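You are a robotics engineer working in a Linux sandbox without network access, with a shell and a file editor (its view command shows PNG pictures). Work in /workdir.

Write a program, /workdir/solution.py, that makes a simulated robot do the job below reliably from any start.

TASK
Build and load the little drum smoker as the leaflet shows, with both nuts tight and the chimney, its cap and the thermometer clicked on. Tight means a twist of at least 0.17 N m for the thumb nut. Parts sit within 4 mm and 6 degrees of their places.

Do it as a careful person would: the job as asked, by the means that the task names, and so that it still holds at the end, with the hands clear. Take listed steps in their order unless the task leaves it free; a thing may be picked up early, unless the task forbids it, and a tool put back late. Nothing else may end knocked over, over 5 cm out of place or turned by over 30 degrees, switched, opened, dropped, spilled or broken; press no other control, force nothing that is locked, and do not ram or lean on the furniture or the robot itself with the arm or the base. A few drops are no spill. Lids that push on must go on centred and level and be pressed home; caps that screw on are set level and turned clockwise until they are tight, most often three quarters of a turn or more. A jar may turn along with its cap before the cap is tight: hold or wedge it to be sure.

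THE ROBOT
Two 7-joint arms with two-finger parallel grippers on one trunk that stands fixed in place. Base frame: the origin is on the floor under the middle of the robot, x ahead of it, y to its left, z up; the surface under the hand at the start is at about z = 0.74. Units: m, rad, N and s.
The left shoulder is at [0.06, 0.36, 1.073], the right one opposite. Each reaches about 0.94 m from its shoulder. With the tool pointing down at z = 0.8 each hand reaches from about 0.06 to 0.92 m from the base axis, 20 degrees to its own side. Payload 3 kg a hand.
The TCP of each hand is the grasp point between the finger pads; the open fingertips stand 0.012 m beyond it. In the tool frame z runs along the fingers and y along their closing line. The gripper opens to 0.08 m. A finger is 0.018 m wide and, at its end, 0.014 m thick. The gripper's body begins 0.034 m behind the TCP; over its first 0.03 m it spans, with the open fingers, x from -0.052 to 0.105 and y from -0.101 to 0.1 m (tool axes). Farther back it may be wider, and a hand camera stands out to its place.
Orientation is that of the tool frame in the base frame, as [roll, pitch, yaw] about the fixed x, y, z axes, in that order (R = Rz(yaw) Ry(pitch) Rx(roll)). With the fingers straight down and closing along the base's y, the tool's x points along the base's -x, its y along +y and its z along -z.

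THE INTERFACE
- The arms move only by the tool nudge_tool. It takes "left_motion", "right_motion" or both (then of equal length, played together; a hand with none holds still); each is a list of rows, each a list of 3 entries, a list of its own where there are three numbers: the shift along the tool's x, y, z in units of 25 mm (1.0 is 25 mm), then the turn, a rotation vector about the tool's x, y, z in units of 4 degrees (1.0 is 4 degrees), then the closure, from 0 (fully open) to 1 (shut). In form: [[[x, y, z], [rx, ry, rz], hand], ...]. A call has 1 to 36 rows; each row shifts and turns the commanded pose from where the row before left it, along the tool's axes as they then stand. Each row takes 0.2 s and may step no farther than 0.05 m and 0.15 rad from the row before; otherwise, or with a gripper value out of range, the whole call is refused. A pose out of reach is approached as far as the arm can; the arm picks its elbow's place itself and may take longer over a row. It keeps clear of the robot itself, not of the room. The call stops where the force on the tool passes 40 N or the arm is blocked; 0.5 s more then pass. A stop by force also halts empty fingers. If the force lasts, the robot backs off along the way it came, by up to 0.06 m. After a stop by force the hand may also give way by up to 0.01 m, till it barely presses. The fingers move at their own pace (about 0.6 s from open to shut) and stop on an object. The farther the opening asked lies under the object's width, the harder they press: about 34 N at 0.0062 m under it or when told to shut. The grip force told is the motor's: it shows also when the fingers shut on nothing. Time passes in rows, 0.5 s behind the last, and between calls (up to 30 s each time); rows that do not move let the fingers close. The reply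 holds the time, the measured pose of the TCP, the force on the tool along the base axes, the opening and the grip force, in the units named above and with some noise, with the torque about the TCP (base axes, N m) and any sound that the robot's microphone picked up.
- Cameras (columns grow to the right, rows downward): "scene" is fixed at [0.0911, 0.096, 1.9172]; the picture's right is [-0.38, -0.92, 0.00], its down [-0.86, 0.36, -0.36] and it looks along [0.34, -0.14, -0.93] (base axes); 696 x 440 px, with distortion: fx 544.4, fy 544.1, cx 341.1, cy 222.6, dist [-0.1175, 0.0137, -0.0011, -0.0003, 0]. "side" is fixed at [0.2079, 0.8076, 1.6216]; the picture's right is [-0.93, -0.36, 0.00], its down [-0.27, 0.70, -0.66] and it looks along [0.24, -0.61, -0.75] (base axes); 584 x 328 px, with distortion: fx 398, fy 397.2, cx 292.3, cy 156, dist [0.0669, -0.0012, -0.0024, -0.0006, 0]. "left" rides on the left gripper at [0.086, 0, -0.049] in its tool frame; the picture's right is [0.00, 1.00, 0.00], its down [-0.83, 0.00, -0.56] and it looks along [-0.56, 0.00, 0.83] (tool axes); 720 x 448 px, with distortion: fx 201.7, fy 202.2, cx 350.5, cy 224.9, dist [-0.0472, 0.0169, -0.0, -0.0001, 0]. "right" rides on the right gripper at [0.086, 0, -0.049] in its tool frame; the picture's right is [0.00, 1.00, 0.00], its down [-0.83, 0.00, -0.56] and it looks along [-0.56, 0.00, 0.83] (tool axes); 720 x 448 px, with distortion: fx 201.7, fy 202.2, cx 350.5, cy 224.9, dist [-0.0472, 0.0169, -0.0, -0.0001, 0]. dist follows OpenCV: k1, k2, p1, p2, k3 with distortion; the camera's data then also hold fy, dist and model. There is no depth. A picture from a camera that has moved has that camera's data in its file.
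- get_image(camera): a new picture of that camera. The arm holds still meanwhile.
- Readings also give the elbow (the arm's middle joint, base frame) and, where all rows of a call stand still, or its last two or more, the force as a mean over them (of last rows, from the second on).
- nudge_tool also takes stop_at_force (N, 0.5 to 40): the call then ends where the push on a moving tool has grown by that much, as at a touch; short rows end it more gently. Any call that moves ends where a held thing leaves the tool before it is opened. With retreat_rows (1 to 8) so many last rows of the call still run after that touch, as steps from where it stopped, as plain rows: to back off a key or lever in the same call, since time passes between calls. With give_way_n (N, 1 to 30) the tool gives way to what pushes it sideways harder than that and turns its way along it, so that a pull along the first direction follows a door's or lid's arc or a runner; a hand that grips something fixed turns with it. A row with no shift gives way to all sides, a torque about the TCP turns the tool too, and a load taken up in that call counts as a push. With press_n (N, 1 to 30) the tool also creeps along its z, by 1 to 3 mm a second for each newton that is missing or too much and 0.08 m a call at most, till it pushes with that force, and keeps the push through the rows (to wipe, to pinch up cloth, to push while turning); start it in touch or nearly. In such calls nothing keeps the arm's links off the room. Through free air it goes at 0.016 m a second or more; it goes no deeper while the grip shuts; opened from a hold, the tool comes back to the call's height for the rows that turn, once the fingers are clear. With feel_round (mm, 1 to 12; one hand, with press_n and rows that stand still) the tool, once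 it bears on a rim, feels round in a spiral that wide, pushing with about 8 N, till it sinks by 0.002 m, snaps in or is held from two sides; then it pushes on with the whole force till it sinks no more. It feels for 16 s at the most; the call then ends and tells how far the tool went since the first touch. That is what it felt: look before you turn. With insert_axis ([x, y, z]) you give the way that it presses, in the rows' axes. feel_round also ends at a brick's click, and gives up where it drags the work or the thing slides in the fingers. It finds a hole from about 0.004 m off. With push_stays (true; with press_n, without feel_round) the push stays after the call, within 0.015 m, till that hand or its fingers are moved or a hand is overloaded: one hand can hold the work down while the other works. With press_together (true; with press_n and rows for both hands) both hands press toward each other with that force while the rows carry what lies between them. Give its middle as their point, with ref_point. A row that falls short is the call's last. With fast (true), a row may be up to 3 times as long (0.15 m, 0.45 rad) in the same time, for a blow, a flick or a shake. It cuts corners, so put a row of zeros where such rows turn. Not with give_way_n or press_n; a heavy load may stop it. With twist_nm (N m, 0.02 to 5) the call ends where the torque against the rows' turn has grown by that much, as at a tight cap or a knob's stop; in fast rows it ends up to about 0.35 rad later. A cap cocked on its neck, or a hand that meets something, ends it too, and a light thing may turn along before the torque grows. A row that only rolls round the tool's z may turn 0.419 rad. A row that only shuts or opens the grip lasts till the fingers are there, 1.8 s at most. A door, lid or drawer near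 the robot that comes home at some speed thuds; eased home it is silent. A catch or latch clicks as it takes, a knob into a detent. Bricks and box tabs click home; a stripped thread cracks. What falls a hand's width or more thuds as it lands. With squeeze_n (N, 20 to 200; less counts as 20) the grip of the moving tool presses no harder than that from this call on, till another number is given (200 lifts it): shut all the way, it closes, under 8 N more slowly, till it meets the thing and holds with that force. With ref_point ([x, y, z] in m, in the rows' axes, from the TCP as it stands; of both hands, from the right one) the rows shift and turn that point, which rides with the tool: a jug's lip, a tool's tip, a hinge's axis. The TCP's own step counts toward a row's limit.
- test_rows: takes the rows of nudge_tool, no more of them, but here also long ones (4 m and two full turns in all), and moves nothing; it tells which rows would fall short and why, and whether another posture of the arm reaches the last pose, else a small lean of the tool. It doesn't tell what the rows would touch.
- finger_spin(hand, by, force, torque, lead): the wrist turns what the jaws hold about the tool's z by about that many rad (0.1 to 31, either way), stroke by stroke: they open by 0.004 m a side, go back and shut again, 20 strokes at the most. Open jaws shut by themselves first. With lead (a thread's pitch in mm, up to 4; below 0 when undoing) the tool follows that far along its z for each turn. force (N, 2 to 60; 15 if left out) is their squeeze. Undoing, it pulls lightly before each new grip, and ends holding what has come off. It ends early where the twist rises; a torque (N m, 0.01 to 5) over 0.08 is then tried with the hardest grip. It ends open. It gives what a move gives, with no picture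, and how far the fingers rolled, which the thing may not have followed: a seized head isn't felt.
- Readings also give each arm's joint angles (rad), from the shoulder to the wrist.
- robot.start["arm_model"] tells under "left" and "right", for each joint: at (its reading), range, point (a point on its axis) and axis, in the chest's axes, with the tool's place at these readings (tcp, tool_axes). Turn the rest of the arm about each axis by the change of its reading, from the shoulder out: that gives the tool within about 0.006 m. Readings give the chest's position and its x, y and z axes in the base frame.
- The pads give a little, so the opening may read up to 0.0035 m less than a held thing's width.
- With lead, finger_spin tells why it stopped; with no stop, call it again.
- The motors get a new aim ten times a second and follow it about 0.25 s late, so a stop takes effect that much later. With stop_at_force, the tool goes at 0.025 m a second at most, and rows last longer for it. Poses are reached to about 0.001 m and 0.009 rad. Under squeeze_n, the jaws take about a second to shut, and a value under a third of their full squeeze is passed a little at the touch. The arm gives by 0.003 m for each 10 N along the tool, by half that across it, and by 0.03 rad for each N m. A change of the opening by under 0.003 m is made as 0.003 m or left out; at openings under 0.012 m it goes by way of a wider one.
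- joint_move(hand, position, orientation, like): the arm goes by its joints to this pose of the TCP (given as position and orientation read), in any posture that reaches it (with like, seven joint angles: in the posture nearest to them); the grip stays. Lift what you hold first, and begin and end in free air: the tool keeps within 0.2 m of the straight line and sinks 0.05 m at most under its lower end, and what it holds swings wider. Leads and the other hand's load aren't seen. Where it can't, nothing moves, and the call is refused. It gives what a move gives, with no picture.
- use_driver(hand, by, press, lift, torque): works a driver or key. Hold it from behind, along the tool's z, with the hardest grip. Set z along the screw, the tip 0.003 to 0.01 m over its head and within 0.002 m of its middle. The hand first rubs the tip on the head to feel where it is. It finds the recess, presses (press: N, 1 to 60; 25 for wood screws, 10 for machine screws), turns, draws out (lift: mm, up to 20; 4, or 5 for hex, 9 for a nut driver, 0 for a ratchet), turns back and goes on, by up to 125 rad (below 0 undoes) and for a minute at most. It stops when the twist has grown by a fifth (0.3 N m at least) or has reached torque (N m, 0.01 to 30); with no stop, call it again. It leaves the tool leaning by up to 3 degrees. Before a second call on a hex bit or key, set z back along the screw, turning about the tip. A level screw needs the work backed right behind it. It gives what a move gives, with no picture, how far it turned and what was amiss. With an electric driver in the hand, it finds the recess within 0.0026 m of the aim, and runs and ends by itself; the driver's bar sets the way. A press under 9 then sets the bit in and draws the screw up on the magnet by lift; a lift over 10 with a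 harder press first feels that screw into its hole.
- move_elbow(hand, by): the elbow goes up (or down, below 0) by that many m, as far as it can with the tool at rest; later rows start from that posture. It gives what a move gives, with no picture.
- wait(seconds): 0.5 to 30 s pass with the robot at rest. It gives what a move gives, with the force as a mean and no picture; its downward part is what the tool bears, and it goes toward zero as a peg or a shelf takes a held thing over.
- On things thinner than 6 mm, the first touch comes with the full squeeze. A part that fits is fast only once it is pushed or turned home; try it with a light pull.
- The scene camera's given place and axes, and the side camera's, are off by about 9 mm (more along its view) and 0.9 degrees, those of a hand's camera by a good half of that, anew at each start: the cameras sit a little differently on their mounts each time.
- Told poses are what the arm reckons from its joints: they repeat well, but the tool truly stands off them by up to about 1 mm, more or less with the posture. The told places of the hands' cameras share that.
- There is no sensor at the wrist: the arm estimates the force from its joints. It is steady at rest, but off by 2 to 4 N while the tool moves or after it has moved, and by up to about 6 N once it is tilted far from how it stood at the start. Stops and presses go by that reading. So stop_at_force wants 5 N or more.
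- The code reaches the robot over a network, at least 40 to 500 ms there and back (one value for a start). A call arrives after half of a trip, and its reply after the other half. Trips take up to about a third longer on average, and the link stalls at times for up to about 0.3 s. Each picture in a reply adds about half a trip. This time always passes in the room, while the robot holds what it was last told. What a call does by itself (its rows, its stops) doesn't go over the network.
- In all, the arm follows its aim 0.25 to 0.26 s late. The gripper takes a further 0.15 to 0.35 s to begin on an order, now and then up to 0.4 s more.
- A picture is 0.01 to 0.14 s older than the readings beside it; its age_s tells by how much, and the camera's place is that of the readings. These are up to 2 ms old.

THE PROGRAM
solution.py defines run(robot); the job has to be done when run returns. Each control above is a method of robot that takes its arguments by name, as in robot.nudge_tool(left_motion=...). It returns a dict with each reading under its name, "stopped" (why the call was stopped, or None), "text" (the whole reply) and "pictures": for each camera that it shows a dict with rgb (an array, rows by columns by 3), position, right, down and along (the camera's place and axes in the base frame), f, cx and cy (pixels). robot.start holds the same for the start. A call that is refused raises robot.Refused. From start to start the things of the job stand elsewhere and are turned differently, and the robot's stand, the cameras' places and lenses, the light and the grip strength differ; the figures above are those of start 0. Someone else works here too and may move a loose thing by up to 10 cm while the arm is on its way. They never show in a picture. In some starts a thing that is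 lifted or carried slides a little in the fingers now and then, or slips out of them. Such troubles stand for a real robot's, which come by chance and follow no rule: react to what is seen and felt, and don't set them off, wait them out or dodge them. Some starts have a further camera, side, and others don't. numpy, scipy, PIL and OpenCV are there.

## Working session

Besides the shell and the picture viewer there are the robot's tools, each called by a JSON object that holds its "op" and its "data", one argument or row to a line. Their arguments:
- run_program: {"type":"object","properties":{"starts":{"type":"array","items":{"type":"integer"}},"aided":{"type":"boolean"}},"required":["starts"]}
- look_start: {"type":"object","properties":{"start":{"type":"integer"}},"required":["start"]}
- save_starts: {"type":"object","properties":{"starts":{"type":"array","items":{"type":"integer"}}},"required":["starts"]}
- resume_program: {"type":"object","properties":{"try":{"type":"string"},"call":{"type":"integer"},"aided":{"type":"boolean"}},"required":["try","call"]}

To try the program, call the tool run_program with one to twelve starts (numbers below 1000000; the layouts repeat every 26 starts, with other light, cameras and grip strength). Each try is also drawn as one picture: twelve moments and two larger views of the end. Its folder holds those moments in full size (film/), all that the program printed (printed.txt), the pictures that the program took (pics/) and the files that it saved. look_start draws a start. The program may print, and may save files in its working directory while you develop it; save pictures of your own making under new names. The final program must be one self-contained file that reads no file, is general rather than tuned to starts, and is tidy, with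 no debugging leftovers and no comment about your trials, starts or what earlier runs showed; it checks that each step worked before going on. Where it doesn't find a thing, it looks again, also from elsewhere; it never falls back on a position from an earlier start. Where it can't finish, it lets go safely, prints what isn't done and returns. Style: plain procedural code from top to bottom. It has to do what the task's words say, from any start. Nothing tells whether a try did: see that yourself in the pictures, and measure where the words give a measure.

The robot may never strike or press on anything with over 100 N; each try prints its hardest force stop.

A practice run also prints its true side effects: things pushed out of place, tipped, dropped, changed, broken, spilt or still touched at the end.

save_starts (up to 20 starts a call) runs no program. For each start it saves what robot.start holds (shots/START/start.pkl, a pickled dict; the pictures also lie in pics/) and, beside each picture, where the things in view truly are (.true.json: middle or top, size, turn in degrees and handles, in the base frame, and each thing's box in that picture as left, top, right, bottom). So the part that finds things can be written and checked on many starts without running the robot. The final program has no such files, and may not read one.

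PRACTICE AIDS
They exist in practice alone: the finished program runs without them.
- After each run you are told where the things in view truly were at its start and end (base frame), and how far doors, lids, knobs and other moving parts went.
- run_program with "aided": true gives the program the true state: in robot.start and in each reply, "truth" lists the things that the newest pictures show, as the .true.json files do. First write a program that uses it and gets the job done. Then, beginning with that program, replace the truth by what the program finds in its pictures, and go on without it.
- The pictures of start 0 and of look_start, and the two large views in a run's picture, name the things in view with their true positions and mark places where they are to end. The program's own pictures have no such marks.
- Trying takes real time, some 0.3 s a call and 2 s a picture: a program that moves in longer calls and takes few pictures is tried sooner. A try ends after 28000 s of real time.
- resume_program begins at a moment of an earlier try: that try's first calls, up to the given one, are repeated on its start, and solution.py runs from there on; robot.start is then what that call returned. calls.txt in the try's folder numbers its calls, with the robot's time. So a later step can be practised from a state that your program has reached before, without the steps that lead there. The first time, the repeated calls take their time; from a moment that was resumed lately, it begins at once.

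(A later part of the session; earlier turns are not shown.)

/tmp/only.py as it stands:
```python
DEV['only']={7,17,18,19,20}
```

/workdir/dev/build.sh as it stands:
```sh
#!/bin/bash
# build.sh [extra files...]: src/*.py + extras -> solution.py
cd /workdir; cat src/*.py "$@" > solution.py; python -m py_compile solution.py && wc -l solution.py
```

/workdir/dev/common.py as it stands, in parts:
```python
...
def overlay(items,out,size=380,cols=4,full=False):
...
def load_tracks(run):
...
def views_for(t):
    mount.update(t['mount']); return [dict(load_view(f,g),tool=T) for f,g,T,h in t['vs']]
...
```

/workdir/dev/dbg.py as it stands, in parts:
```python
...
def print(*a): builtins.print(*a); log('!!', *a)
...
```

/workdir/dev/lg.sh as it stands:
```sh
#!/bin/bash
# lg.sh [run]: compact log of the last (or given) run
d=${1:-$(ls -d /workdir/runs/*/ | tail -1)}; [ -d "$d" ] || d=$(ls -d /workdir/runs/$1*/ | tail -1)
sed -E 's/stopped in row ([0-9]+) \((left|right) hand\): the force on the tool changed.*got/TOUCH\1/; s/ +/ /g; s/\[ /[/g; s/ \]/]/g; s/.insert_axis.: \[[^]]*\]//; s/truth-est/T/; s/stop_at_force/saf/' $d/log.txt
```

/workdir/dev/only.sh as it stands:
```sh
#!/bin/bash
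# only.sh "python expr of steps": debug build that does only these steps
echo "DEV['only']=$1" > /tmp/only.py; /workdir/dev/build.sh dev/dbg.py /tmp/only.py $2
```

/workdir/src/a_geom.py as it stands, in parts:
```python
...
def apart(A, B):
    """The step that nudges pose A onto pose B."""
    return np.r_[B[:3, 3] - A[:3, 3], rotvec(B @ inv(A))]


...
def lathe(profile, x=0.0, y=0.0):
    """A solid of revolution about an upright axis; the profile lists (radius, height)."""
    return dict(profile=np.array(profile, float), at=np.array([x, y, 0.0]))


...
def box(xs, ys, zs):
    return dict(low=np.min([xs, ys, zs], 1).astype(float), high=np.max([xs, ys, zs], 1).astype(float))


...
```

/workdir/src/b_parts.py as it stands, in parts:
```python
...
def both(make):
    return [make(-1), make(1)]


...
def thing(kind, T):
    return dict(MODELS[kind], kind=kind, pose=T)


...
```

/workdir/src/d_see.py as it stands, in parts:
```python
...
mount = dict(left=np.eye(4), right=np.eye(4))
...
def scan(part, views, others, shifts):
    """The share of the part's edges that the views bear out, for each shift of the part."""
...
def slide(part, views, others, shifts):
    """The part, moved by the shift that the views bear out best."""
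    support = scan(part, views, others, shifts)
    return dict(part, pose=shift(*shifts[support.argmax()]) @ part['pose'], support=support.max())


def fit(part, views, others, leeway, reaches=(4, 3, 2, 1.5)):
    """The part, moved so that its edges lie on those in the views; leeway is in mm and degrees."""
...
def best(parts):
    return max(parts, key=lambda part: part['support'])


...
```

```bash
cd /workdir; dev/lg.sh | sed -n '/== 18/,$p' | cut -c1-220
```

```text
== 18 install thermometer
63 t156/4 r nudge 14 {'fast': True} [576.7 -219.6 346.] y-0 l0.4 F [-0.4 -0.2 0.3] Mz-0.01 gap 33.8/0 q3 -0.1 
 plan thermometer [-242.1 -157.6 -0.8] l0.0 y-90.0 s0.86 left [0. 0. 36.1] pitch 25 cpu 2.0
65 t162/5 l nudge 12 {'fast': True} [-242.7 -156.9 95.1] y0 l25.4 F [0.5 0.8 0.9] Mz0.10 gap 47.3/0 q3 2.2 
66 pic left
 take [0.2 0.1 0.3 -0.1 0. 0.] thermometer [-242.2 -157.4 -0.5] l0.1 y0.0 s0.70 
67 t166/3 l nudge 13 {'saf': 9} [-242.3 -157. 35.6] y0 l24.7 F [1.2 1.5 -0.1] Mz0.02 gap 47.3/0 q3 2.5 
68 t169/5 l nudge 1 [-242.4 -157. 35.6] y0 l24.7 F [1.3 1.2 -0.3] Mz0.01 gap 34.9/34 q3 2.5 
69 t174/13 l nudge 16 [-42.6 -0.8 288.8] y-60 l24.5 F [1.1 1.6 0.9] Mz0.03 gap 34.9/34 q3 1.1 
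70 pic left
 measure_load [-0.1 0. -0.2 -0.1 -0.1 0.] thermometer [-43.3 -1.2 252.9] l0.2 y-60.1 s0.47 
 follow [-0.2 -1.5 0.5 -0. 0. 0.1] lid [2.8 -0.9 182.] l0.2 y-90.0 s0.68 T[1.3 0.5 0.2] tilt 0 yaw -90.0
71 t177/6 l nudge 2 [-42.7 -1. 282.] y-60 l24.5 F [1.6 1.5 -0.2] Mz0.01 gap 34.9/34 q3 1.1 
72 t179/12 l nudge 10 {'saf': 6} [-43.2 -0.1 262.8] y-60 l24.8 F [2.3 1. -0.1] Mz-0.03 gap 34.9/34 q3 1.1 TOUCH9 
 lowered 5.9
73 t181/9 l nudge 5 {'press_n': 15} [-43.2 -0. 257.4] y-60 l24.8 F [-0.8 2.5 14.9] Mz-0.01 gap 34.9/34 q3 1.0 {'heard': 'snap'}
74 t184/9 l nudge 6 [-42.7 -0.5 317.] y-60 l24.8 F [1.5 2.1 0.4] Mz-0.08 gap 42.9/0 q3 1.1 
75 pic left
 confirm [0.2 -0.1 0.3 0.1 0.1 -0.] thermometer [-43.2 -0.6 221.3] l0.3 y-90.0 s0.77 
## saved 18 at call 75 real 318 cpu 53
== 19 install chimney
76 t188/4 l nudge 12 {'fast': True} [-466.7 -216.8 348.1] y-0 l0.3 F [2. -1.2 -0.5] Mz-0.01 gap 42.9/0 q3 0.6 
77 t193/5 r nudge 14 {'fast': True} [256.1 -242.6 62.6] y58 l12.0 F [0.1 0.7 -0.3] Mz0.18 gap 80.0/0 q3 -0.1 
78 pic right
79 t198/5 r nudge 16 {'fast': True} [255.8 -241.2 60.8] y222 l12.0 F [0.6 -0.5 -1.4] Mz-0.05 gap 80.0/0 q3 -0.2 
80 pic right
 oriented chimney [236.7 -229.5 14.6] l90.2 y59.0 s0.78 [-0.5 -0.8 -0.]
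 plan chimney [236.7 -229.5 14.6] l90.2 y59.0 s0.78 STOPOVER right [4.5 0. 24.] pitch 90 cpu 5.0
82 t208/6 r nudge 16 {'fast': True} [257.3 -242.9 78.8] y58 l0.3 F [-0.7 -0.2 -0.3] Mz-0.13 gap 40.9/0 q3 -0.2 
83 pic right
 take [0.1 0.1 0.1 -0.1 0.1 0.1] chimney [236.5 -229.3 14.7] l90.1 y-119.0 s0.66 
84 t212/5 r nudge 13 {'saf': 9} [257.1 -241.9 19.6] y58 l0.2 F [0.1 -1.4 -0.3] Mz0.08 gap 40.9/0 q3 -0.1 
85 t214/3 r nudge 1 [257. -241.8 19.4] y58 l0.0 F [0.2 -1.4 -0.4] Mz0.08 gap 27.9/34 q3 -0.1 
86 t217/6 r nudge 13 [125. -213.9 38.7] y0 l0.3 F [0.1 0. -0.9] Mz0.10 gap 27.9/34 q3 -0.2 
87 t220/6 r nudge 6 {'saf': 6} [125.8 -213.5 19.5] y-0 l0.4 F [-0.3 -0.4 -0.3] Mz0.03 gap 27.9/34 q3 -0.1 TOUCH6 
88 t222/4 r nudge 6 [126.3 -214.3 84.7] y-0 l0.4 F [0.5 0.4 -1.5] Mz-0.09 gap 36.9/0 q3 -0.2 
 plan chimney [126. -189.6 14.7] l89.8 y39.1 s0.66 right [-4.5 0. 36.] pitch 40 cpu 1.0
90 t228/5 r nudge 17 {'fast': True} [125.3 -225.3 78.9] y180 l49.7 F [-2.5 0.3 1.3] Mz0.23 gap 40.9/0 q3 -0.2 
91 pic right
 take [0.1 -0.1 -0. -0. -0. 0.] chimney [126.1 -189.5 14.7] l89.8 y-140.5 s0.53 
92 t233/4 r nudge 13 {'saf': 9} [126.5 -225.1 19.8] y180 l49.7 F [-0.6 1.2 0.5] Mz0.08 gap 40.9/0 q3 -0.2 
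93 t234/3 r nudge 1 [126.4 -225.1 19.8] y180 l49.7 F [-0.4 1.1 0.4] Mz0.06 gap 28.2/34 q3 -0.2 
94 t240/14 r nudge 24 [53.2 -1.5 280.8] y90 l40.0 F [-1.8 1.7 -1.2] Mz0.26 gap 28.2/34 q3 -0.5 
95 pic right
 measure_load [-2. -0.1 0.5 -0.1 0.1 0.1] chimney [46.6 -0.8 246.3] l0.3 y89.7 s0.58 
 follow [0.9 0.9 0.6 0. -0. 0.1] lid [1.9 -0.1 182.5] l0.2 y-89.9 s0.73 T[0.4 -0.4 -0.4] tilt 0 yaw -90.0
96 t242/3 r nudge 2 [54.6 -0.4 271.8] y90 l40.4 F [-2.1 1. -1.3] Mz0.21 gap 28.2/34 q3 -0.5 
97 t244/8 r nudge 8 {'saf': 6} [53.7 0.1 256.4] y90 l40.2 F [-2. 1.6 0.1] Mz0.37 gap 28.2/34 q3 -0.4 TOUCH8 
 lowered 1.1
98 t246/9 r nudge 5 {'press_n': 15} [54. 0.2 256.] y90 l40.6 F [-4.9 1.3 14.4] Mz0.40 gap 28.2/34 q3 -0.4 
99 t248/10 r nudge 5 {'press_n': 22} [54.2 0.3 255.1] y90 l40.7 F [-6. 1.2 21.8] Mz0.39 gap 28.2/33 q3 -0.4 {'heard': 'snap'}
100 t251/6 r nudge 6 [53.2 -0.1 308.3] y90 l40.2 F [-1. 0.2 -0.4] Mz0.17 gap 37.2/0 q3 -0.4 
101 pic right
 confirm [0.2 -0.1 -0.2 0.1 0. -0.] chimney [47. 0.1 220.3] l0.2 y-89.9 s0.49 
## saved 19 at call 101 real 449 cpu 60
== 20 install cap
 plan cap [129.8 -131.7 -0.1] l0.0 y-90.0 s0.85 right [0. 0. 15.5] pitch 0 cpu 4.0
103 t260/3 r nudge 11 {'fast': True} [130.7 -131.5 76.] y75 l0.2 F [-1. -1. -1.4] Mz-0.04 gap 48.1/0 q3 -0.4 
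104 pic right
 take [0.2 0.1 0.1 0. -0. -0.] cap [129.8 -131.6 0.1] l0.0 y75.0 s0.72 
105 t264/3 r nudge 14 {'saf': 9} [129.6 -131.9 15.2] y75 l0.2 F [-0.4 1.6 0.2] Mz0.15 gap 48.1/0 q3 -0.3 
106 t266/3 r nudge 1 [129.6 -131.9 15.4] y75 l0.1 F [-0.3 1.4 0.] Mz0.14 gap 36.4/34 q3 -0.3 
107 t269/9 r nudge 13 [46.3 0.6 297.6] y75 l0.1 F [-0.6 0.1 -0.2] Mz0.10 gap 36.4/34 q3 -0.5 
108 pic right
 measure_load [0.1 -0. -0. 0. -0.1 0.] cap [46.8 1. 282.7] l0.3 y75.1 s0.52 
 follow [0.5 -0.8 0.1 0. 0. -0.] chimney [47.8 0.7 220.6] l0.2 y-89.9 s0.71 
109 t272/2 r nudge 2 [48. 0.7 291.2] y75 l0.2 F [-1. 0.9 -0.2] Mz0.06 gap 36.4/34 q3 -0.5 
110 t274/5 r nudge 8 {'saf': 6} [48.2 0.8 275.7] y75 l0.2 F [-1. 1.2 0.7] Mz0.06 gap 36.4/34 q3 -0.5 TOUCH8 
 lowered 1.4
111 t276/6 r nudge 5 {'press_n': 15} [47.9 0.8 274.3] y75 l0.3 F [-4.6 -1. 14.5] Mz0.14 gap 36.4/34 q3 -0.5 {'heard': 'snap'}
112 t279/4 r nudge 6 [47.6 0.5 331.7] y75 l0.3 F [-1. 0. 0.5] Mz-0.14 gap 44.5/0 q3 -0.5 
113 pic right
 confirm [-0. -0.3 -0.1 0.1 -0. -0.] cap [48.1 0.6 258.8] l0.2 y-89.9 s0.55 
## saved 20 at call 113 real 499 cpu 65
!! The smoker is built and loaded.
114 t283/3 r nudge 14 {'fast': True} [577.4 -216.4 348.4] y0 l0.2 F [-0.4 0.8 0.8] Mz0.07 gap 44.5/0 q3 -0.7 
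real 502 cpu 65
```

View /workdir/runs/028_start0/film.png

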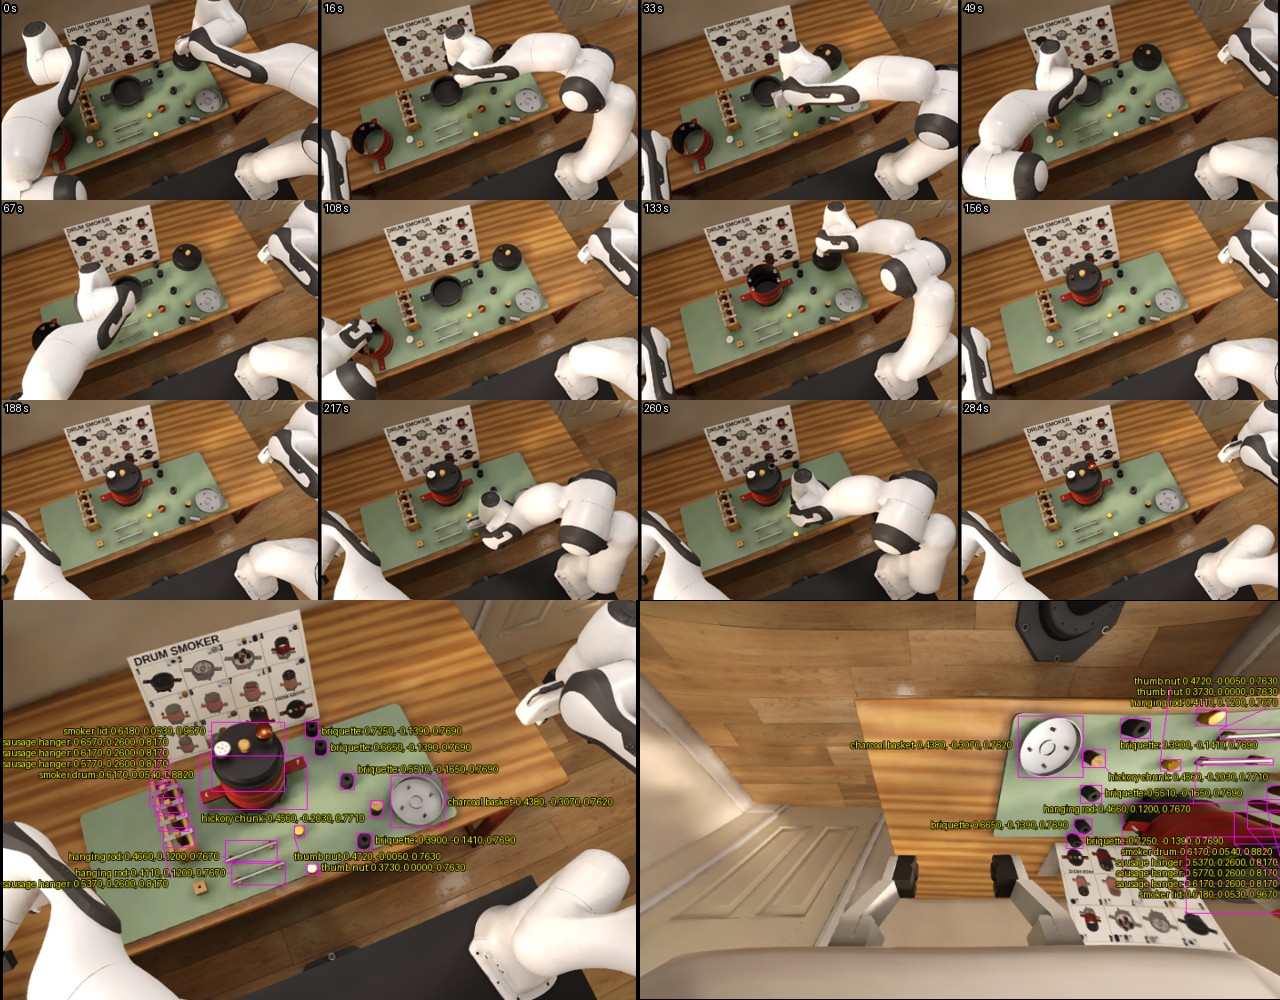

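```bash
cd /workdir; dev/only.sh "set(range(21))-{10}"
```

```text
1633 solution.py
```

{"op": "run_program", "data": {
  "starts": [29],
  "aided": true
}}

```text
start 29: the program ran to its end; ended at 719 s after 316 calls; force stops 0; side effects: none; picture: runs/029_start29/film.png
truly, at the start (base frame, m): charcoal basket middle [0.513, -0.436, 0.762], turned 3.0 degrees; briquette middle [0.809, -0.156, 0.756], turned 91.0 degrees; briquette middle [0.776, -0.005, 0.769], turned 88.0 degrees; briquette middle [0.521, -0.313, 0.769], turned -100.0 degrees; briquette middle [0.45, -0.249, 0.769], turned -14.0 degrees; hickory chunk middle [0.552, -0.074, 0.771], turned 23.0 degrees; smoker drum middle [0.641, 0.439, 0.812], turned -115.0 degrees; hanging rod middle [0.461, 0.07, 0.767], turned -90.0 degrees; hanging rod middle [0.516, 0.07, 0.767], turned -90.0 degrees; sausage hanger middle [0.587, 0.21, 0.817], turned 0.0 degrees; sausage hanger middle [0.627, 0.21, 0.817], turned 0.0 degrees; sausage hanger middle [0.667, 0.21, 0.817], turned 0.0 degrees; sausage hanger middle [0.707, 0.21, 0.817], turned 0.0 degrees; smoker lid middle [0.705, -0.367, 0.785], turned 158.0 degrees; thumb nut middle [0.43, -0.06, 0.763], turned 19.0 degrees; thumb nut middle [0.645, -0.224, 0.763], turned 157.0 degrees
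truly, at the end (base frame, m): charcoal basket middle [0.668, 0.005, 0.79], turned 1.0 degrees; briquette middle [0.666, 0.048, 0.8], turned 108.0 degrees; briquette middle [0.625, 0.004, 0.8], turned 89.0 degrees; briquette middle [0.71, 0.005, 0.8], turned -144.0 degrees; briquette middle [0.669, -0.037, 0.8], turned 1.0 degrees; hickory chunk middle [0.669, 0.005, 0.802], turned 23.0 degrees; smoker drum middle [0.667, 0.005, 0.882], turned -90.0 degrees; hanging rod middle [0.644, 0.007, 0.925], turned -89.0 degrees; hanging rod middle [0.691, 0.005, 0.925], turned -90.0 degrees; sausage hanger middle [0.666, 0.048, 0.897], turned -90.0 degrees; sausage hanger middle [0.668, -0.009, 0.897], turned -90.0 degrees; sausage hanger middle [0.668, -0.038, 0.897], turned -90.0 degrees; sausage hanger middle [0.667, 0.023, 0.897], turned -89.0 degrees; smoker lid middle [0.668, 0.007, 0.967], turned -89.0 degrees; thumb nut middle [0.667, 0.121, 0.843], turned -40.0 degrees; thumb nut middle [0.667, -0.111, 0.843], turned -173.0 degrees
Trying again: the chunk is not where it was.
Trying again: there is no way to take the briquette.
The smoker is built and loaded.
```

```bash
cd /workdir; dev/lg.sh | grep -E "^==|plan|lowered|!!|HOST|look_for|confirm|oriented|heard|REFUSED|test |real" | cut -c1-200
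```

```text
== 0 survey 
## saved 00 at call 39 real 131 cpu 52
== 1 install basket
 plan basket [441.2 -154.4 0.5] l0.3 y3.0 s0.63 T[0.4 1. -0.6] tilt 0 yaw 3.0 right [0. 0. 17.] pitch 0 cpu 0.5
 lowered 1.0
 confirm [0.5 0.1 0.7 0.2 -0.2 0.1] basket [-0.7 1.1 28.9] l0.2 y-89.6 s0.64 T[-0.8 1. -0.6] tilt 0 yaw 1.0
## saved 01 at call 50 real 182 cpu 53
== 2 install chunk
 plan chunk [79.1 -115. 0.1] l0.0 y-89.9 s0.84 T[0.2 0.9 0.1] tilt 0 yaw 23.0 right [0. 0. 29.] pitch 0 cpu 6.9
!! Trying again: the chunk is not where it was.
 look_for chunk ['chunk [168.7 -77.1 0.7] l0.1 y-89.9 s0.77 T[-0.7 0.4 -0.3] tilt 0 yaw 23.0']
 plan chunk [168.7 -77.1 0.7] l0.1 y-89.9 s0.77 T[-0.7 0.4 -0.3] tilt 0 yaw 23.0 right [0. 0. 29.] pitch 0 cpu 4.9
 lowered -0.1
 confirm [0.3 -0.1 0.1 0.1 0.2 -0.] chunk [-0.5 1.4 31.8] l0.4 y-89.6 s0.68 T[-0.3 0.2 -0.2] tilt 0 yaw 23.0
## saved 02 at call 70 real 250 cpu 67
== 3 install briquette
 plan briquette [254.3 -217.2 -0.2] l0.0 y-89.9 s0.91 T[0.3 1.2 0.] tilt 0 yaw -14.0 right [0. 0. 27.] pitch 0 cpu 6.2
 lowered 0.0
 confirm [0.1 -0. -0. 0. 0. -0.] briquette [41.4 1.7 32.] l0.2 y-89.6 s0.70 T[0.4 0.1 -0.5] tilt 0 yaw 1.0
## saved 03 at call 81 real 307 cpu 74
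== 4 install briquette
 plan briquette [318.5 -146. -0.2] l0.0 y-89.9 s0.93 T[0. 1.3 0.3] tilt 0 yaw -100.0 right [0. 0. 27.] pitch 0 cpu 8.1
 lowered -0.5
 confirm [0. -1.3 0.4 -0. -0.8 0.] briquette [0.4 43.6 33.] l0.6 y-89.2 s0.48 T[-0.2 1.1 -1.4] tilt 0 yaw -144.0
## saved 04 at call 92 real 359 cpu 82
== 5 install briquette
 plan briquette [162. 126. 3.6] l90.0 y-178.9 s0.68 T[-1.1 1.4 1.6] tilt 90 yaw 91.0 STOPOVER right [-4.5 0. 17.] pitch 90 cpu 18.5
 look_for briquette ['briquette [217.6 -139. 14.6] l89.9 y104.2 s0.79 T[0.1 -0.9 1.7] tilt 90 yaw -170.0', 'briquette [9.1 111. -0.1] l3.1 y-89.9 s0.78 T[-1.1 0.5 1.] tilt 0 yaw 88.0']
 plan briquette [217.6 -139. 14.6] l89.9 y104.2 s0.79 T[0.1 -0.9 1.7] tilt 90 yaw -170.0 STOPOVER right [-4.5 0. 30.] pitch 40 cpu 24.8
 look_for briquette ['briquette [149. -110.7 0.9] l0.1 y75.8 s0.97 T[-1.1 -2.1 -0.8] tilt 0 yaw 76.0', 'briquette [9.2 111.1 0.2] l2.8 y-89.9 s0.79 T[-1.2 0.5 0.6] tilt 0 yaw 88.0']
 plan briquette [149. -110.7 0.9] l0.1 y75.8 s0.97 T[-1.1 -2.1 -0.8] tilt 0 yaw 76.0 right [0. 0. 27.] pitch 0 cpu 8.5
 lowered -0.5
 confirm [-0.4 0.1 0.1 -0. -0.1 0.] briquette [-42.4 0.3 32.7] l0.0 y-89.0 s0.64 T[-0.1 1.4 -1.3] tilt 0 yaw 108.0
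## saved 05 at call 131 real 584 cpu 136
== 6 install briquette
!! Trying again: there is no way to take the briquette.
 look_for briquette ['briquette [9.2 110.9 0.2] l3.3 y-89.9 s0.79 T[-0.8 0.5 0.7] tilt 0 yaw 88.0']
 plan briquette [9.2 110.9 0.2] l3.3 y-89.9 s0.79 T[-0.8 0.5 0.7] tilt 0 yaw 88.0 right [0. 0. 33.] pitch 0 cpu 8.1
 lowered 0.5
 confirm [-0.1 -0.2 0.1 0.1 -0. -0.] briquette [0.8 -41. 32.9] l0.1 y-89.1 s0.63 T[-0.8 0.5 -1.5] tilt 0 yaw 89.0
## saved 06 at call 148 real 671 cpu 155
== 7 install drum
 plan drum [-434.5 -26.5 1.2] l0.2 y65.5 s0.73 T[1. 0.5 -0.6] tilt 0 yaw -114.0 left [-31.2 66.8 106.] pitch 0 cpu 0.4
 lowered -2.0
 confirm [-0.1 0.1 -0.2 0.1 -0.1 -0.3] drum [-0.2 -1. 71.8] l0.1 y-89.5 s0.71 T[1. 0.6 -1.] tilt 0 yaw -90.0
## saved 07 at call 160 real 717 cpu 156
== 8 install nut
 plan nut [64.6 -237.8 -0.9] l0.7 y-89.9 s0.64 T[1. 0.6 0.6] tilt 0 yaw 19.0 left [-4. 0. 21.5] pitch 15 cpu 3.4
 lowered -0.1
 confirm [0.1 -1.6 0.4 -0.2 0.2 0.] nut [-117.2 -0.8 81.8] l0.5 y-89.6 s0.48 T[0.8 -0.5 -1.4] tilt 0 yaw -40.0
## saved 08 at call 171 real 759 cpu 160
== 9 install nut
 plan nut [229. -22.6 0.3] l0.0 y-89.9 s0.71 T[0.8 0.7 0.1] tilt 0 yaw 157.0 right [-4. 0. 21.5] pitch 15 cpu 2.6
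 lowered -0.2
 confirm [-0.1 0. 0. 0. -0.1 0.] nut [116.8 1.1 81.7] l0.1 y-89.8 s0.46 T[-1.1 1.5 -1.2] tilt 0 yaw -173.0
## saved 09 at call 185 real 814 cpu 164
== 11 install rod
 plan rod [-66. -149.7 14.5] l90.0 y90.7 s0.76 T[-0.9 -0.2 0.8] tilt 12 yaw -90.0 left [-9. 0. -20.] pitch 90 cpu 6.2
 lowered 0.2
 confirm [0.3 0. -0. 0. 0. 0.1] rod [-1.2 23.5 174.] l90.0 y177.9 s0.77 T[0.2 -0.5 -0.1] tilt 15 yaw -90.0
## saved 11 at call 197 real 869 cpu 170
== 12 install rod
 plan rod [-65.6 -206.5 12.2] l90.0 y90.1 s0.68 T[0.8 0.3 2.9] tilt 12 yaw -90.0 left [-9. 0. 0.] pitch 90 cpu 4.2
 lowered -2.6
 confirm [0.1 -0. -0. 0. 0. 0.1] rod [-0.6 -24.6 173.6] l90.0 y-178.4 s0.73 T[0.3 2.1 0.1] tilt 15 yaw -89.0
## saved 12 at call 208 real 917 cpu 175
== 13 install hanger
 plan hanger [-204.9 -0.6 99.8] l0.1 y0.0 s0.62 T[0.8 0.9 -0.9] tilt 0 yaw 0.0 left [0. 0. 15.] pitch 0 cpu 0.2
 lowered 0.4
 confirm [0.1 -0.2 0.1 0.1 0.1 0.] hanger [41.5 -0.3 178.9] l0.2 y-89.6 s0.66 T[1.1 -0.7 0.1] tilt 0 yaw -90.0
## saved 13 at call 219 real 961 cpu 176
== 14 install hanger
 plan hanger [-205.1 -40.5 100.] l0.2 y-0.0 s0.66 T[0.6 0.7 -1.1] tilt 0 yaw 0.0 left [0. 0. 15.] pitch 0 cpu 0.3
 lowered 1.2
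 confirm [0.5 -0.4 0.3 0. -0.2 -0.] hanger [13.6 -0.1 178.9] l0.1 y-89.7 s0.63 T[0.7 0.4 0.] tilt 0 yaw -90.0
## saved 14 at call 230 real 1002 cpu 177
== 15 install hanger
 plan hanger [-205.4 39.3 99.7] l0.2 y-0.1 s0.56 T[0.8 0.4 -0.6] tilt 0 yaw 0.0 left [0. 0. 15.] pitch 0 cpu 0.2
 lowered -1.8
 confirm [0. 4.7 2.9 -0.1 -0.2 0.6] hanger [-19.4 -0.6 181.5] l0.2 y-89.3 s0.67 T[0.2 -0.5 -2.5] tilt 0 yaw -89.0
 confirm [0.2 3.2 0.8 -0.1 -0.7 0.5] hanger [-18. -0.4 179.4] l0.6 y-89.4 s0.64 T[-0.2 0.9 -0.4] tilt 0 yaw -89.0
## saved 15 at call 247 real 1056 cpu 179
== 16 install hanger
 plan hanger [-205.3 -80.5 100.1] l0.3 y0.1 s0.69 T[0.6 0.6 -1.5] tilt 0 yaw 0.0 left [0. 0. 15.] pitch 0 cpu 0.2
 lowered 1.9
 confirm [-0.1 -0.2 0.2 0. -0.1 0.] hanger [-42.8 -0.7 178.6] l0.1 y-89.8 s0.57 T[-0.4 1. 0.4] tilt 0 yaw -90.0
## saved 16 at call 258 real 1101 cpu 180
== 17 install lid
 plan lid [373.1 38.3 -0.3] l0.5 y157.4 s0.75 T[-0.5 1.7 1.3] tilt 0 yaw 158.0 right [0. 0. 57.] pitch 0 cpu 0.6
 lowered -0.1
 confirm [0.2 0.4 0.1 -0. -0.1 0.] lid [-1.5 -0.2 182.4] l0.0 y-89.5 s0.79 T[-0.1 0.3 0.4] tilt 0 yaw -89.0
## saved 17 at call 270 real 1144 cpu 182
== 18 install thermometer
 plan thermometer [-174.9 -145.9 -0.1] l0.0 y-89.9 s0.75 left [-2. 0. 33.] pitch 35 cpu 3.4
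 lowered 6.0
283 t652/7 l nudge 5 {'press_n': 22} [-49. -2.5 254.1] y-59 l35.7 F [-3. 1.6 22.] Mz0.08 gap 34.7/31 q3 0.3 {'heard': 'snap'}
 confirm [0. 0. 0.1 -0.1 -0. 0.] thermometer [-47.1 -1.4 221.4] l0.1 y-89.4 s0.73 
## saved 18 at call 285 real 1221 cpu 186
== 19 install chimney
 oriented chimney [49.1 -199. 14.9] l90.0 y129.9 s0.67 [0.6 -0.8 -0.]
 plan chimney [49.1 -199. 14.9] l90.0 y129.9 s0.67 right [-4.5 0. 36.] pitch 40 cpu 1.1
 lowered 7.9
301 t691/11 r nudge 5 {'press_n': 22} [48.1 -2.2 257.1] y60 l40.5 F [-4.1 0.9 21.5] Mz-0.22 gap 28.3/32 q3 0.6 {'heard': 'snap'}
 confirm [0.3 -0.2 0. 0.1 0.1 -0.] chimney [43.7 0.1 220.9] l0.3 y-90.0 s0.67 
## saved 19 at call 303 real 1315 cpu 188
== 20 install cap
 plan cap [155.2 -236.4 -0.6] l2.4 y-89.9 s0.74 right [0. 0. 15.5] pitch 0 cpu 1.9
 lowered 0.8
313 t713/7 r nudge 5 {'press_n': 15} [44.2 1.5 273.8] y60 l0.8 F [-2.1 -0.1 15.5] Mz-0.03 gap 36.4/30 q3 0.6 {'heard': 'snap'}
 confirm [0. 0.1 0.1 -0. -0. 0.] cap [45. 0.6 259.3] l0.1 y-90.0 s0.54 
## saved 20 at call 315 real 1359 cpu 190
!! The smoker is built and loaded.
real 1362 cpu 190
```

View /workdir/runs/029_start29/film.png

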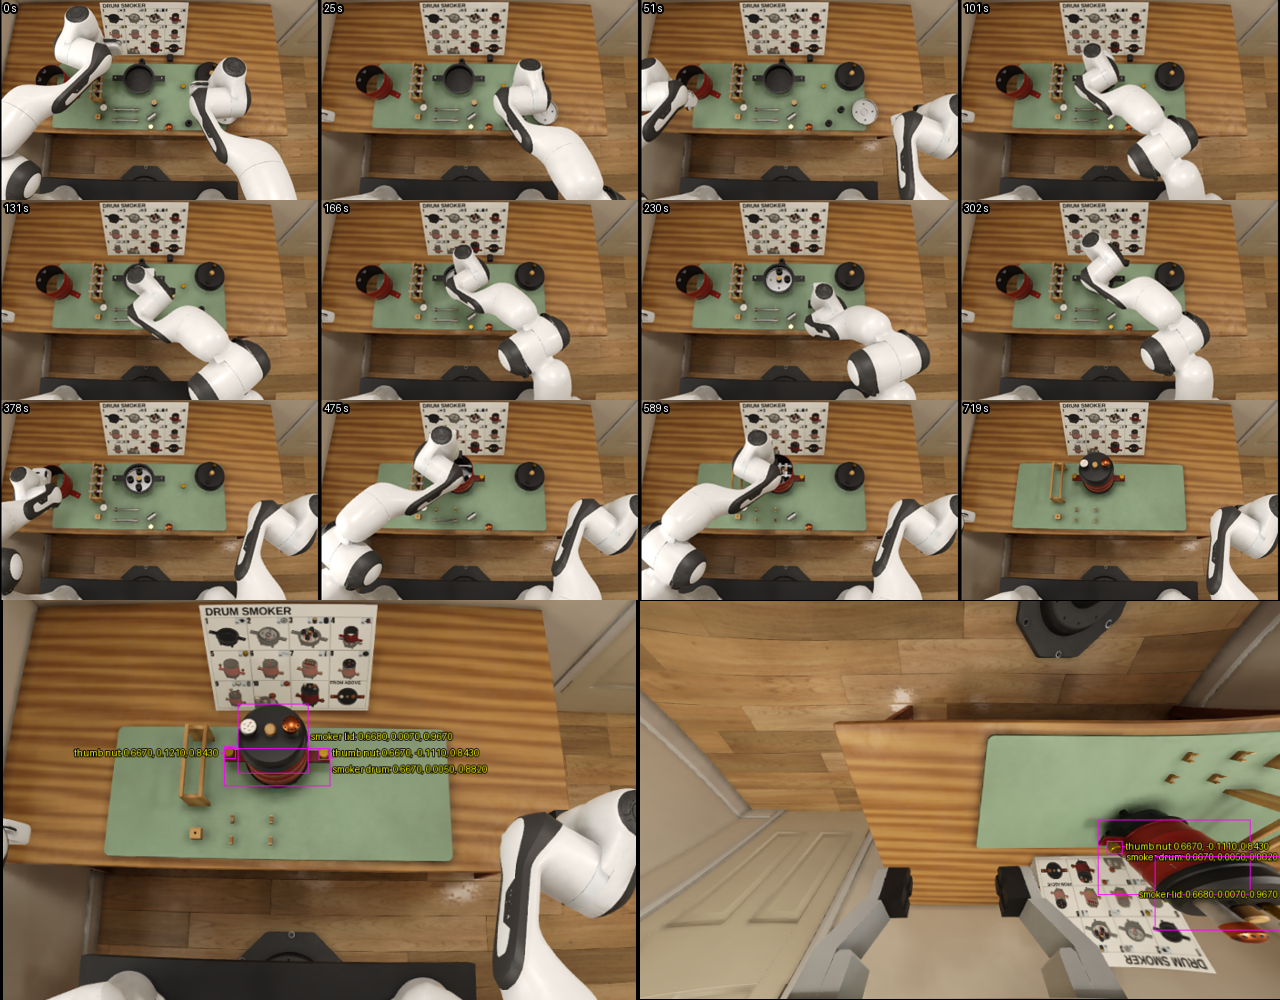

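```bash
cd /workdir; dev/lg.sh | sed -n '/== 14/,/== 17/p' | cut -c1-200; dev/lg.sh | sed -n '/== 12/,/== 13/p' | cut -c1-200
```

```text
== 14 install hanger
 plan hanger [-205.1 -40.5 100.] l0.2 y-0.0 s0.66 T[0.6 0.7 -1.1] tilt 0 yaw 0.0 left [0. 0. 15.] pitch 0 cpu 0.3
221 t520/3 l nudge 12 {'fast': True} [-205.1 -40.1 174.7] y-0 l0.5 F [1.2 -1. 2.1] Mz0.16 gap 25.8/0 q3 -0.0 
222 pic left
 take [-0.3 0.1 -0.2 0. -0. -0.] hanger [-205.2 -40.8 99.8] l0.2 y-0.0 s0.53 T[0.9 0.6 -1.] tilt 0 yaw 0.0
223 t524/4 l nudge 14 {'saf': 9} [-205.7 -40.4 114.5] y-0 l0.4 F [1.8 0.3 1.4] Mz0.19 gap 25.8/0 q3 -0.0 
224 t525/2 l nudge 1 [-205.6 -40.4 114.5] y-0 l0.4 F [1.6 0.4 1.4] Mz0.20 gap 12.9/31 q3 -0.0 
225 t530/10 l nudge 19 [14.8 -0.5 295.3] y-89 l0.1 F [0.5 -0.6 1.8] Mz0.13 gap 12.9/30 q3 0.3 
226 pic left
 measure_load [0.2 -0.1 0.3 -0. -0. 0.1] hanger [14.2 -0.9 280.6] l0.2 y-89.4 s0.57 T[0.4 0.2 -0.6] tilt 0 yaw -89.0
 follow [0. 0.2 -0.1 -0. -0. -0.] drum [-0.8 -0.5 71.4] l0.1 y-89.7 s0.64 T[0.5 -0.1 -0.6] tilt 0 yaw -90.0
227 t531/3 l nudge 2 [13. -1.1 287.2] y-90 l0.6 F [-0.1 0.1 1.7] Mz0.17 gap 12.9/31 q3 0.2 
228 t536/9 l nudge 20 {'saf': 6} [13.5 0.4 194.8] y-90 l0.1 F [1.2 -1.4 3.5] Mz0.16 gap 12.9/31 q3 0.2 TOUCH20 
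 lowered 1.2
229 t538/4 l nudge 6 [13.6 -0.4 259.5] y-90 l0.2 F [1.6 -0.3 1.8] Mz0.09 gap 21.8/0 q3 0.3 
230 pic left
 confirm [0.5 -0.4 0.3 0. -0.2 -0.] hanger [13.6 -0.1 178.9] l0.1 y-89.7 s0.63 T[0.7 0.4 0.] tilt 0 yaw -90.0
## saved 14 at call 230 real 1002 cpu 177
== 15 install hanger
 plan hanger [-205.4 39.3 99.7] l0.2 y-0.1 s0.56 T[0.8 0.4 -0.6] tilt 0 yaw 0.0 left [0. 0. 15.] pitch 0 cpu 0.2
232 t542/3 l nudge 12 {'fast': True} [-205.6 38.3 174.9] y0 l0.2 F [0.3 -0.9 3.] Mz0.13 gap 25.8/0 q3 -0.0 
233 pic left
 take [0.1 0. 0. 0.1 -0.1 0.] hanger [-205.4 39.4 99.7] l0.1 y-0.1 s0.58 T[0.6 0.3 -0.7] tilt 0 yaw 0.0
234 t546/6 l nudge 14 {'saf': 9} [-205.5 39.7 114.8] y-0 l0.2 F [2. 0.3 3.6] Mz0.15 gap 25.8/0 q3 -0.0 
235 t547/3 l nudge 1 [-205.6 39.6 114.7] y-0 l0.2 F [2.1 0.3 3.5] Mz0.16 gap 12.9/31 q3 -0.0 
236 t552/9 l nudge 19 [-14.5 -1.2 296.3] y-89 l0.1 F [1.2 1.2 1.1] Mz0.15 gap 12.9/31 q3 0.3 
237 pic left
 measure_load [-2.9 -0.1 2.7 0. 1.1 0.3] hanger [-11.8 -1.6 278.8] l0.9 y-89.9 s0.64 T[1.2 2.6 2.1] tilt 0 yaw -90.0
 follow [0.1 -0. -0.1 0. -0. -0.2] drum [-0.8 -0.4 71.3] l0.1 y-89.9 s0.78 T[0.4 -0. -0.5] tilt 0 yaw -90.0
238 t554/3 l nudge 2 [-17.9 -0.8 290.1] y-90 l0.8 F [-0.4 0.9 2.3] Mz0.23 gap 12.9/31 q3 0.3 
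239 t558/8 l nudge 20 {'saf': 6} [-18.3 0.3 194.3] y-90 l0.7 F [-0.2 0.5 3.6] Mz0.12 gap 12.9/31 q3 0.2 
 lowered -1.8
240 t560/5 l nudge 6 [-18.3 -0.3 257.9] y-90 l0.7 F [1.1 0.1 0.6] Mz-0.02 gap 21.8/0 q3 0.3 
241 pic left
 confirm [0. 4.7 2.9 -0.1 -0.2 0.6] hanger [-19.4 -0.6 181.5] l0.2 y-89.3 s0.67 T[0.2 -0.5 -2.5] tilt 0 yaw -89.0
242 t563/2 l nudge 6 {'fast': True} [-14.8 -1.1 235.1] y-89 l11.9 F [2.6 0.7 1.2] Mz0.17 gap 80.1/0 q3 0.2 
243 pic left
244 t566/2 l nudge 9 {'fast': True} [-15. -0.8 234.9] y-29 l11.9 F [2.5 2.4 0.6] Mz0.16 gap 80.1/0 q3 0.1 
245 pic left
246 t569/4 l nudge 9 {'fast': True} [-14.6 -0.6 235.6] y30 l12.1 F [1.8 0. 2.2] Mz0.09 gap 80.1/0 q3 -0.1 
247 pic left
 confirm [0.2 3.2 0.8 -0.1 -0.7 0.5] hanger [-18. -0.4 179.4] l0.6 y-89.4 s0.64 T[-0.2 0.9 -0.4] tilt 0 yaw -89.0
## saved 15 at call 247 real 1056 cpu 179
== 16 install hanger
 plan hanger [-205.3 -80.5 100.1] l0.3 y0.1 s0.69 T[0.6 0.6 -1.5] tilt 0 yaw 0.0 left [0. 0. 15.] pitch 0 cpu 0.2
249 t573/4 l nudge 8 {'fast': True} [-205.2 -81.4 175.5] y0 l0.2 F [1.8 0.2 1.4] Mz0.09 gap 25.8/0 q3 -0.1 
250 pic left
 take [-0.3 -0.1 -0.2 0. -0. 0.] hanger [-205.1 -80.7 100.] l0.2 y0.1 s0.55 T[0.9 0.7 -1.3] tilt 0 yaw 0.0
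251 t577/4 l nudge 14 {'saf': 9} [-205. -80.1 115.3] y0 l0.3 F [2.4 -1.7 3.4] Mz0.20 gap 25.8/0 q3 -0.1 
252 t578/2 l nudge 1 [-205. -80.1 115.] y0 l0.3 F [2.3 -1.8 3.3] Mz0.18 gap 12.9/31 q3 -0.1 
253 t583/10 l nudge 19 [-40.9 -1.4 294.8] y-90 l0.3 F [1.9 -0.8 1.5] Mz0.10 gap 12.9/31 q3 0.1 
254 pic left
 measure_load [-0.2 -0. -0.2 0. 0. -0.] hanger [-41.7 -1.3 280.3] l0.2 y-89.8 s0.44 T[0.8 0.1 -1.3] tilt 0 yaw -90.0
 follow [-0. 0.2 -0.1 -0. 0. 0.] drum [-1. -0.5 71.1] l0.1 y-89.8 s0.79 T[0.4 -0.3 -0.3] tilt 0 yaw -90.0
255 t584/3 l nudge 2 [-42.8 -0.3 287.5] y-90 l0.5 F [-0.6 0.4 3.4] Mz0.23 gap 12.9/31 q3 0.1 
256 t589/10 l nudge 20 {'saf': 6} [-42.7 -0.7 195.2] y-90 l0.2 F [2.2 -0.7 2.5] Mz0.16 gap 12.9/31 q3 0.1 TOUCH20 
 lowered 1.9
257 t592/6 l nudge 6 [-43.2 -1.6 259.8] y-90 l0.2 F [2.6 0.2 0.3] Mz-0.05 gap 21.8/0 q3 0.1 
258 pic left
 confirm [-0.1 -0.2 0.2 0. -0.1 0.] hanger [-42.8 -0.7 178.6] l0.1 y-89.8 s0.57 T[-0.4 1. 0.4] tilt 0 yaw -90.0
## saved 16 at call 258 real 1101 cpu 180
== 17 install lid
== 12 install rod
 plan rod [-65.6 -206.5 12.2] l90.0 y90.1 s0.68 T[0.8 0.3 2.9] tilt 12 yaw -90.0 left [-9. 0. 0.] pitch 90 cpu 4.2
199 t478/4 l nudge 11 {'fast': True} [-65.5 -206.1 80.9] y-90 l0.3 F [1. -0.9 0.8] Mz0.16 gap 21.8/0 q3 0.2 
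200 pic left
 take [1.5 -2.4 0. -0. 0. -1.] rod [-63.3 -205. 12.2] l90.0 y89.1 s0.57 T[-0.7 2.6 2.9] tilt 12 yaw -90.0
201 t482/4 l nudge 13 {'saf': 9} [-63.1 -205.5 20.7] y-91 l0.1 F [1.3 1.5 2.4] Mz0.22 gap 21.8/0 q3 0.2 
202 t483/3 l nudge 1 [-63.2 -205.4 20.6] y-91 l0.2 F [2. 1.7 2.2] Mz0.24 gap 9.0/31 q3 0.2 
203 t486/6 l nudge 12 [-1.1 -14.5 220.] y-90 l0.2 F [3.2 0.1 1.5] Mz0.14 gap 9.0/31 q3 0.2 
204 pic left
 measure_load [0. -0.2 -0.1 0. -0. 0.1] rod [-1.3 -14.6 211.4] l90.1 y163.2 s0.76 T[1.2 2.4 2.3] tilt 15 yaw -90.0
 follow [0.2 -0.5 -0.3 0. 0. 0.2] drum [-0.7 -0.6 71.6] l0.2 y-89.8 s0.68 T[0.5 0. -0.9] tilt 0 yaw -90.0
205 t488/2 l nudge 2 [-0.4 -15.5 211.] y-90 l0.3 F [0.2 0.4 0.3] Mz0.07 gap 9.0/31 q3 0.2 
206 t492/9 l nudge 16 {'saf': 6} [-0.4 -24.2 179.3] y-89 l0.5 F [1.4 -1.1 2.5] Mz0.23 gap 9.0/31 q3 0.2 
 lowered -2.6
207 t494/5 l nudge 6 [-0.2 -24.7 243.7] y-89 l0.6 F [1.6 0.4 2.5] Mz0.10 gap 18.2/0 q3 0.2 
208 pic left
 confirm [0.1 -0. -0. 0. 0. 0.1] rod [-0.6 -24.6 173.6] l90.0 y-178.4 s0.73 T[0.3 2.1 0.1] tilt 15 yaw -89.0
## saved 12 at call 208 real 917 cpu 175
== 13 install hanger
```

```bash
cd /workdir; cat > dev/w1.py <<'EOF'
exec(open('/workdir/dev/common.py').read())
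run,kind=sys.argv[1],sys.argv[2]
items=[]
for t in load_tracks(run):
    if t['who']=='measure_load' and t['part']['kind']==kind:
        v=views_for(t)[0]; v['mount']=mount[v['hand']]
        kept=fit(t['part'],[v],[],np.minimum(t['leeway'],0.4),(2,1.5))
        moved=fit(best([slide(s,[v],[],t['shifts']) for s in [t['part'],*t['guesses']]]),[v],[],t['leeway'],(3,2,1.5))
        print(apart(t['part']['pose'],kept['pose']),kept['support'],apart(t['part']['pose'],moved['pose']),moved['support'])
        items+= [(v,[kept],'kept %.2f'%kept['support']),(v,[moved],'moved %.2f'%moved['support'])]
overlay(items,'v/a.png',380,4)
EOF
python dev/w1.py 029 hanger
```

```text
[-0.13 -0.13 -0.14  0.02 -0.09  0.06] 0.6230564166774845 [-3.15 -0.11  2.7   0.16  0.95  0.37] 0.7068708993330972
[ 0.18 -0.08  0.25 -0.   -0.03  0.05] 0.5673039130057228 [-7.52 -0.18  5.87  0.01  7.34  0.28] 0.6393649275743751
[-0.02  0.04 -0.03 -0.05 -0.04  0.05] 0.5309137082298673 [-2.93 -0.12  2.67  0.05  1.06  0.32] 0.636907745832528
[-0.18 -0.02 -0.16  0.05  0.02 -0.03] 0.4387289292786697 [-3.68 -0.15  3.3  -0.5   5.55  0.59] 0.5125541087790911
```

View /workdir/v/a.png

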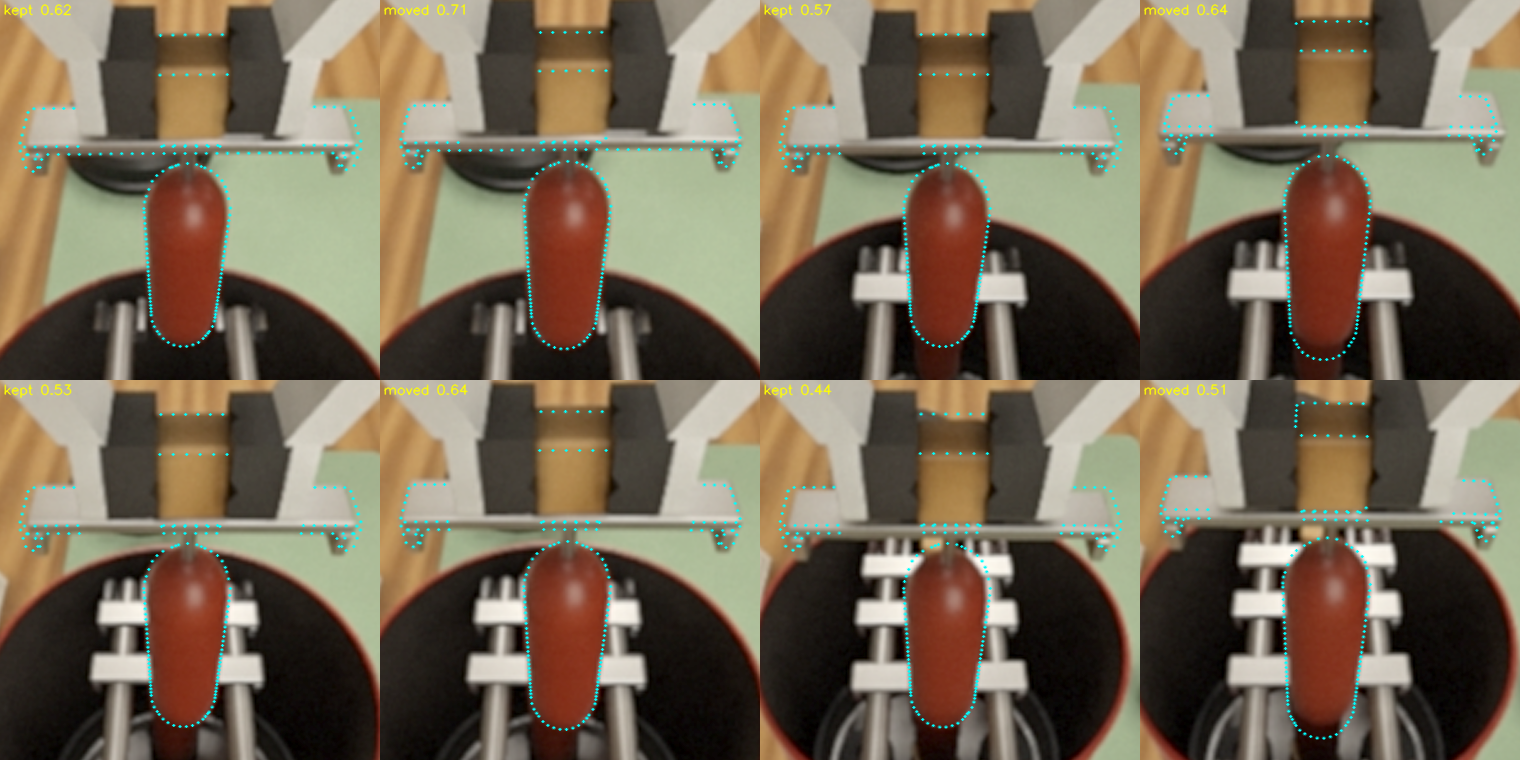

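```bash
cd /workdir; cat > dev/w2.py <<'EOF'
exec(open('/workdir/dev/common.py').read())
data=[]
for run in '027','029':
  for t in load_tracks(run):
    if t['who'] in('measure_load','take') and t['part']['kind']=='hanger':
        v=views_for(t)[0]; data.append((v,dict(t['mount']),t['part']['pose'] if t['who']=='measure_load' else t['res']['pose'],t['others'],t['who']))
print(len(data))
def shape(p):
    r,z0,z1,kx,ky,kz,bx,by,bz,ly,lz=p
    return [lathe([(0,z0),(r/2,z0+1.3),(r*.866,z0+5),(r,z0+10.3),(r,z1-10.3),(r*.866,z1-5.3),(r/2,z1-1.3),(0,z1)]),box((-kx,kx),(-ky,ky),(bz,kz)),box((-bx,bx),(-by,by),(0,bz))]+both(lambda s:box((-bx,bx),(s*ly,s*by),(lz,0)))
p=np.array([10.4,-84,-11.7,6.2,6.8,17.6,5.9,33.5,2,31,-4.5])
def score(p,refit=False):
    tot=0
    for i,(v,m,T,o,who) in enumerate(data):
        mount.update(m); part=dict(thing('hanger',T),solids=shape(p))
        if refit:
            part=fit(part,[v],o,np.full(6,0.3),(2,1.5)); data[i]=(v,m,part['pose'],o,who)
        tot+=scan(part,[v],o,np.zeros((1,3)))[0]
    return tot/len(data)
for it in range(2):
    print(score(p,True))
    for k in range(len(p)):
        c=[(score(p+d*np.eye(len(p))[k]),d) for d in (-1.2,-.8,-.4,0,.4,.8)]
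        p[k]+=max(c)[1]
    print(p,score(p))
EOF
time python dev/w2.py
```

```text
16
0.32832814068770294
[  9.6 -85.2 -12.9   5.8   6.8  17.2   5.9  32.3   1.6  29.8  -4.9] 0.38990988762767914
0.38993392057233184
[  9.6 -86.4 -14.1   5.8   6.8  17.2   5.9  32.3   1.6  28.6  -4.9] 0.40342953264186504
real	0m18.768s
user	0m14.970s
sys	0m0.299s
```

```bash
cd /workdir; ls runs/027_start0/pics | head -5; ls runs/027_start0/pics | wc -l; sed -i "s/for run in '027','029'/for run in '029',/; s/in('measure_load','take')/in('measure_load','take','confirm')/" dev/w2.py; sed -i "s/(-1.2,-.8,-.4,0,.4,.8)/(-.9,-.6,-.3,0,.3,.6)/" dev/w2.py; python dev/w2.py
```

```text
180_right.json
180_right.png
182_left.json
182_left.png
185_right.json
58
13
0.5826929823740985
[  9.8 -84.9 -12.6   5.9   6.8  17.3   5.6  32.6   1.7  30.1  -4.5] 0.6296626322408739
0.6322607472970608
[  9.8 -85.8 -12.6   5.9   6.5  17.3   5.6  32.9   2.   29.2  -4.5] 0.6411316327875733
```

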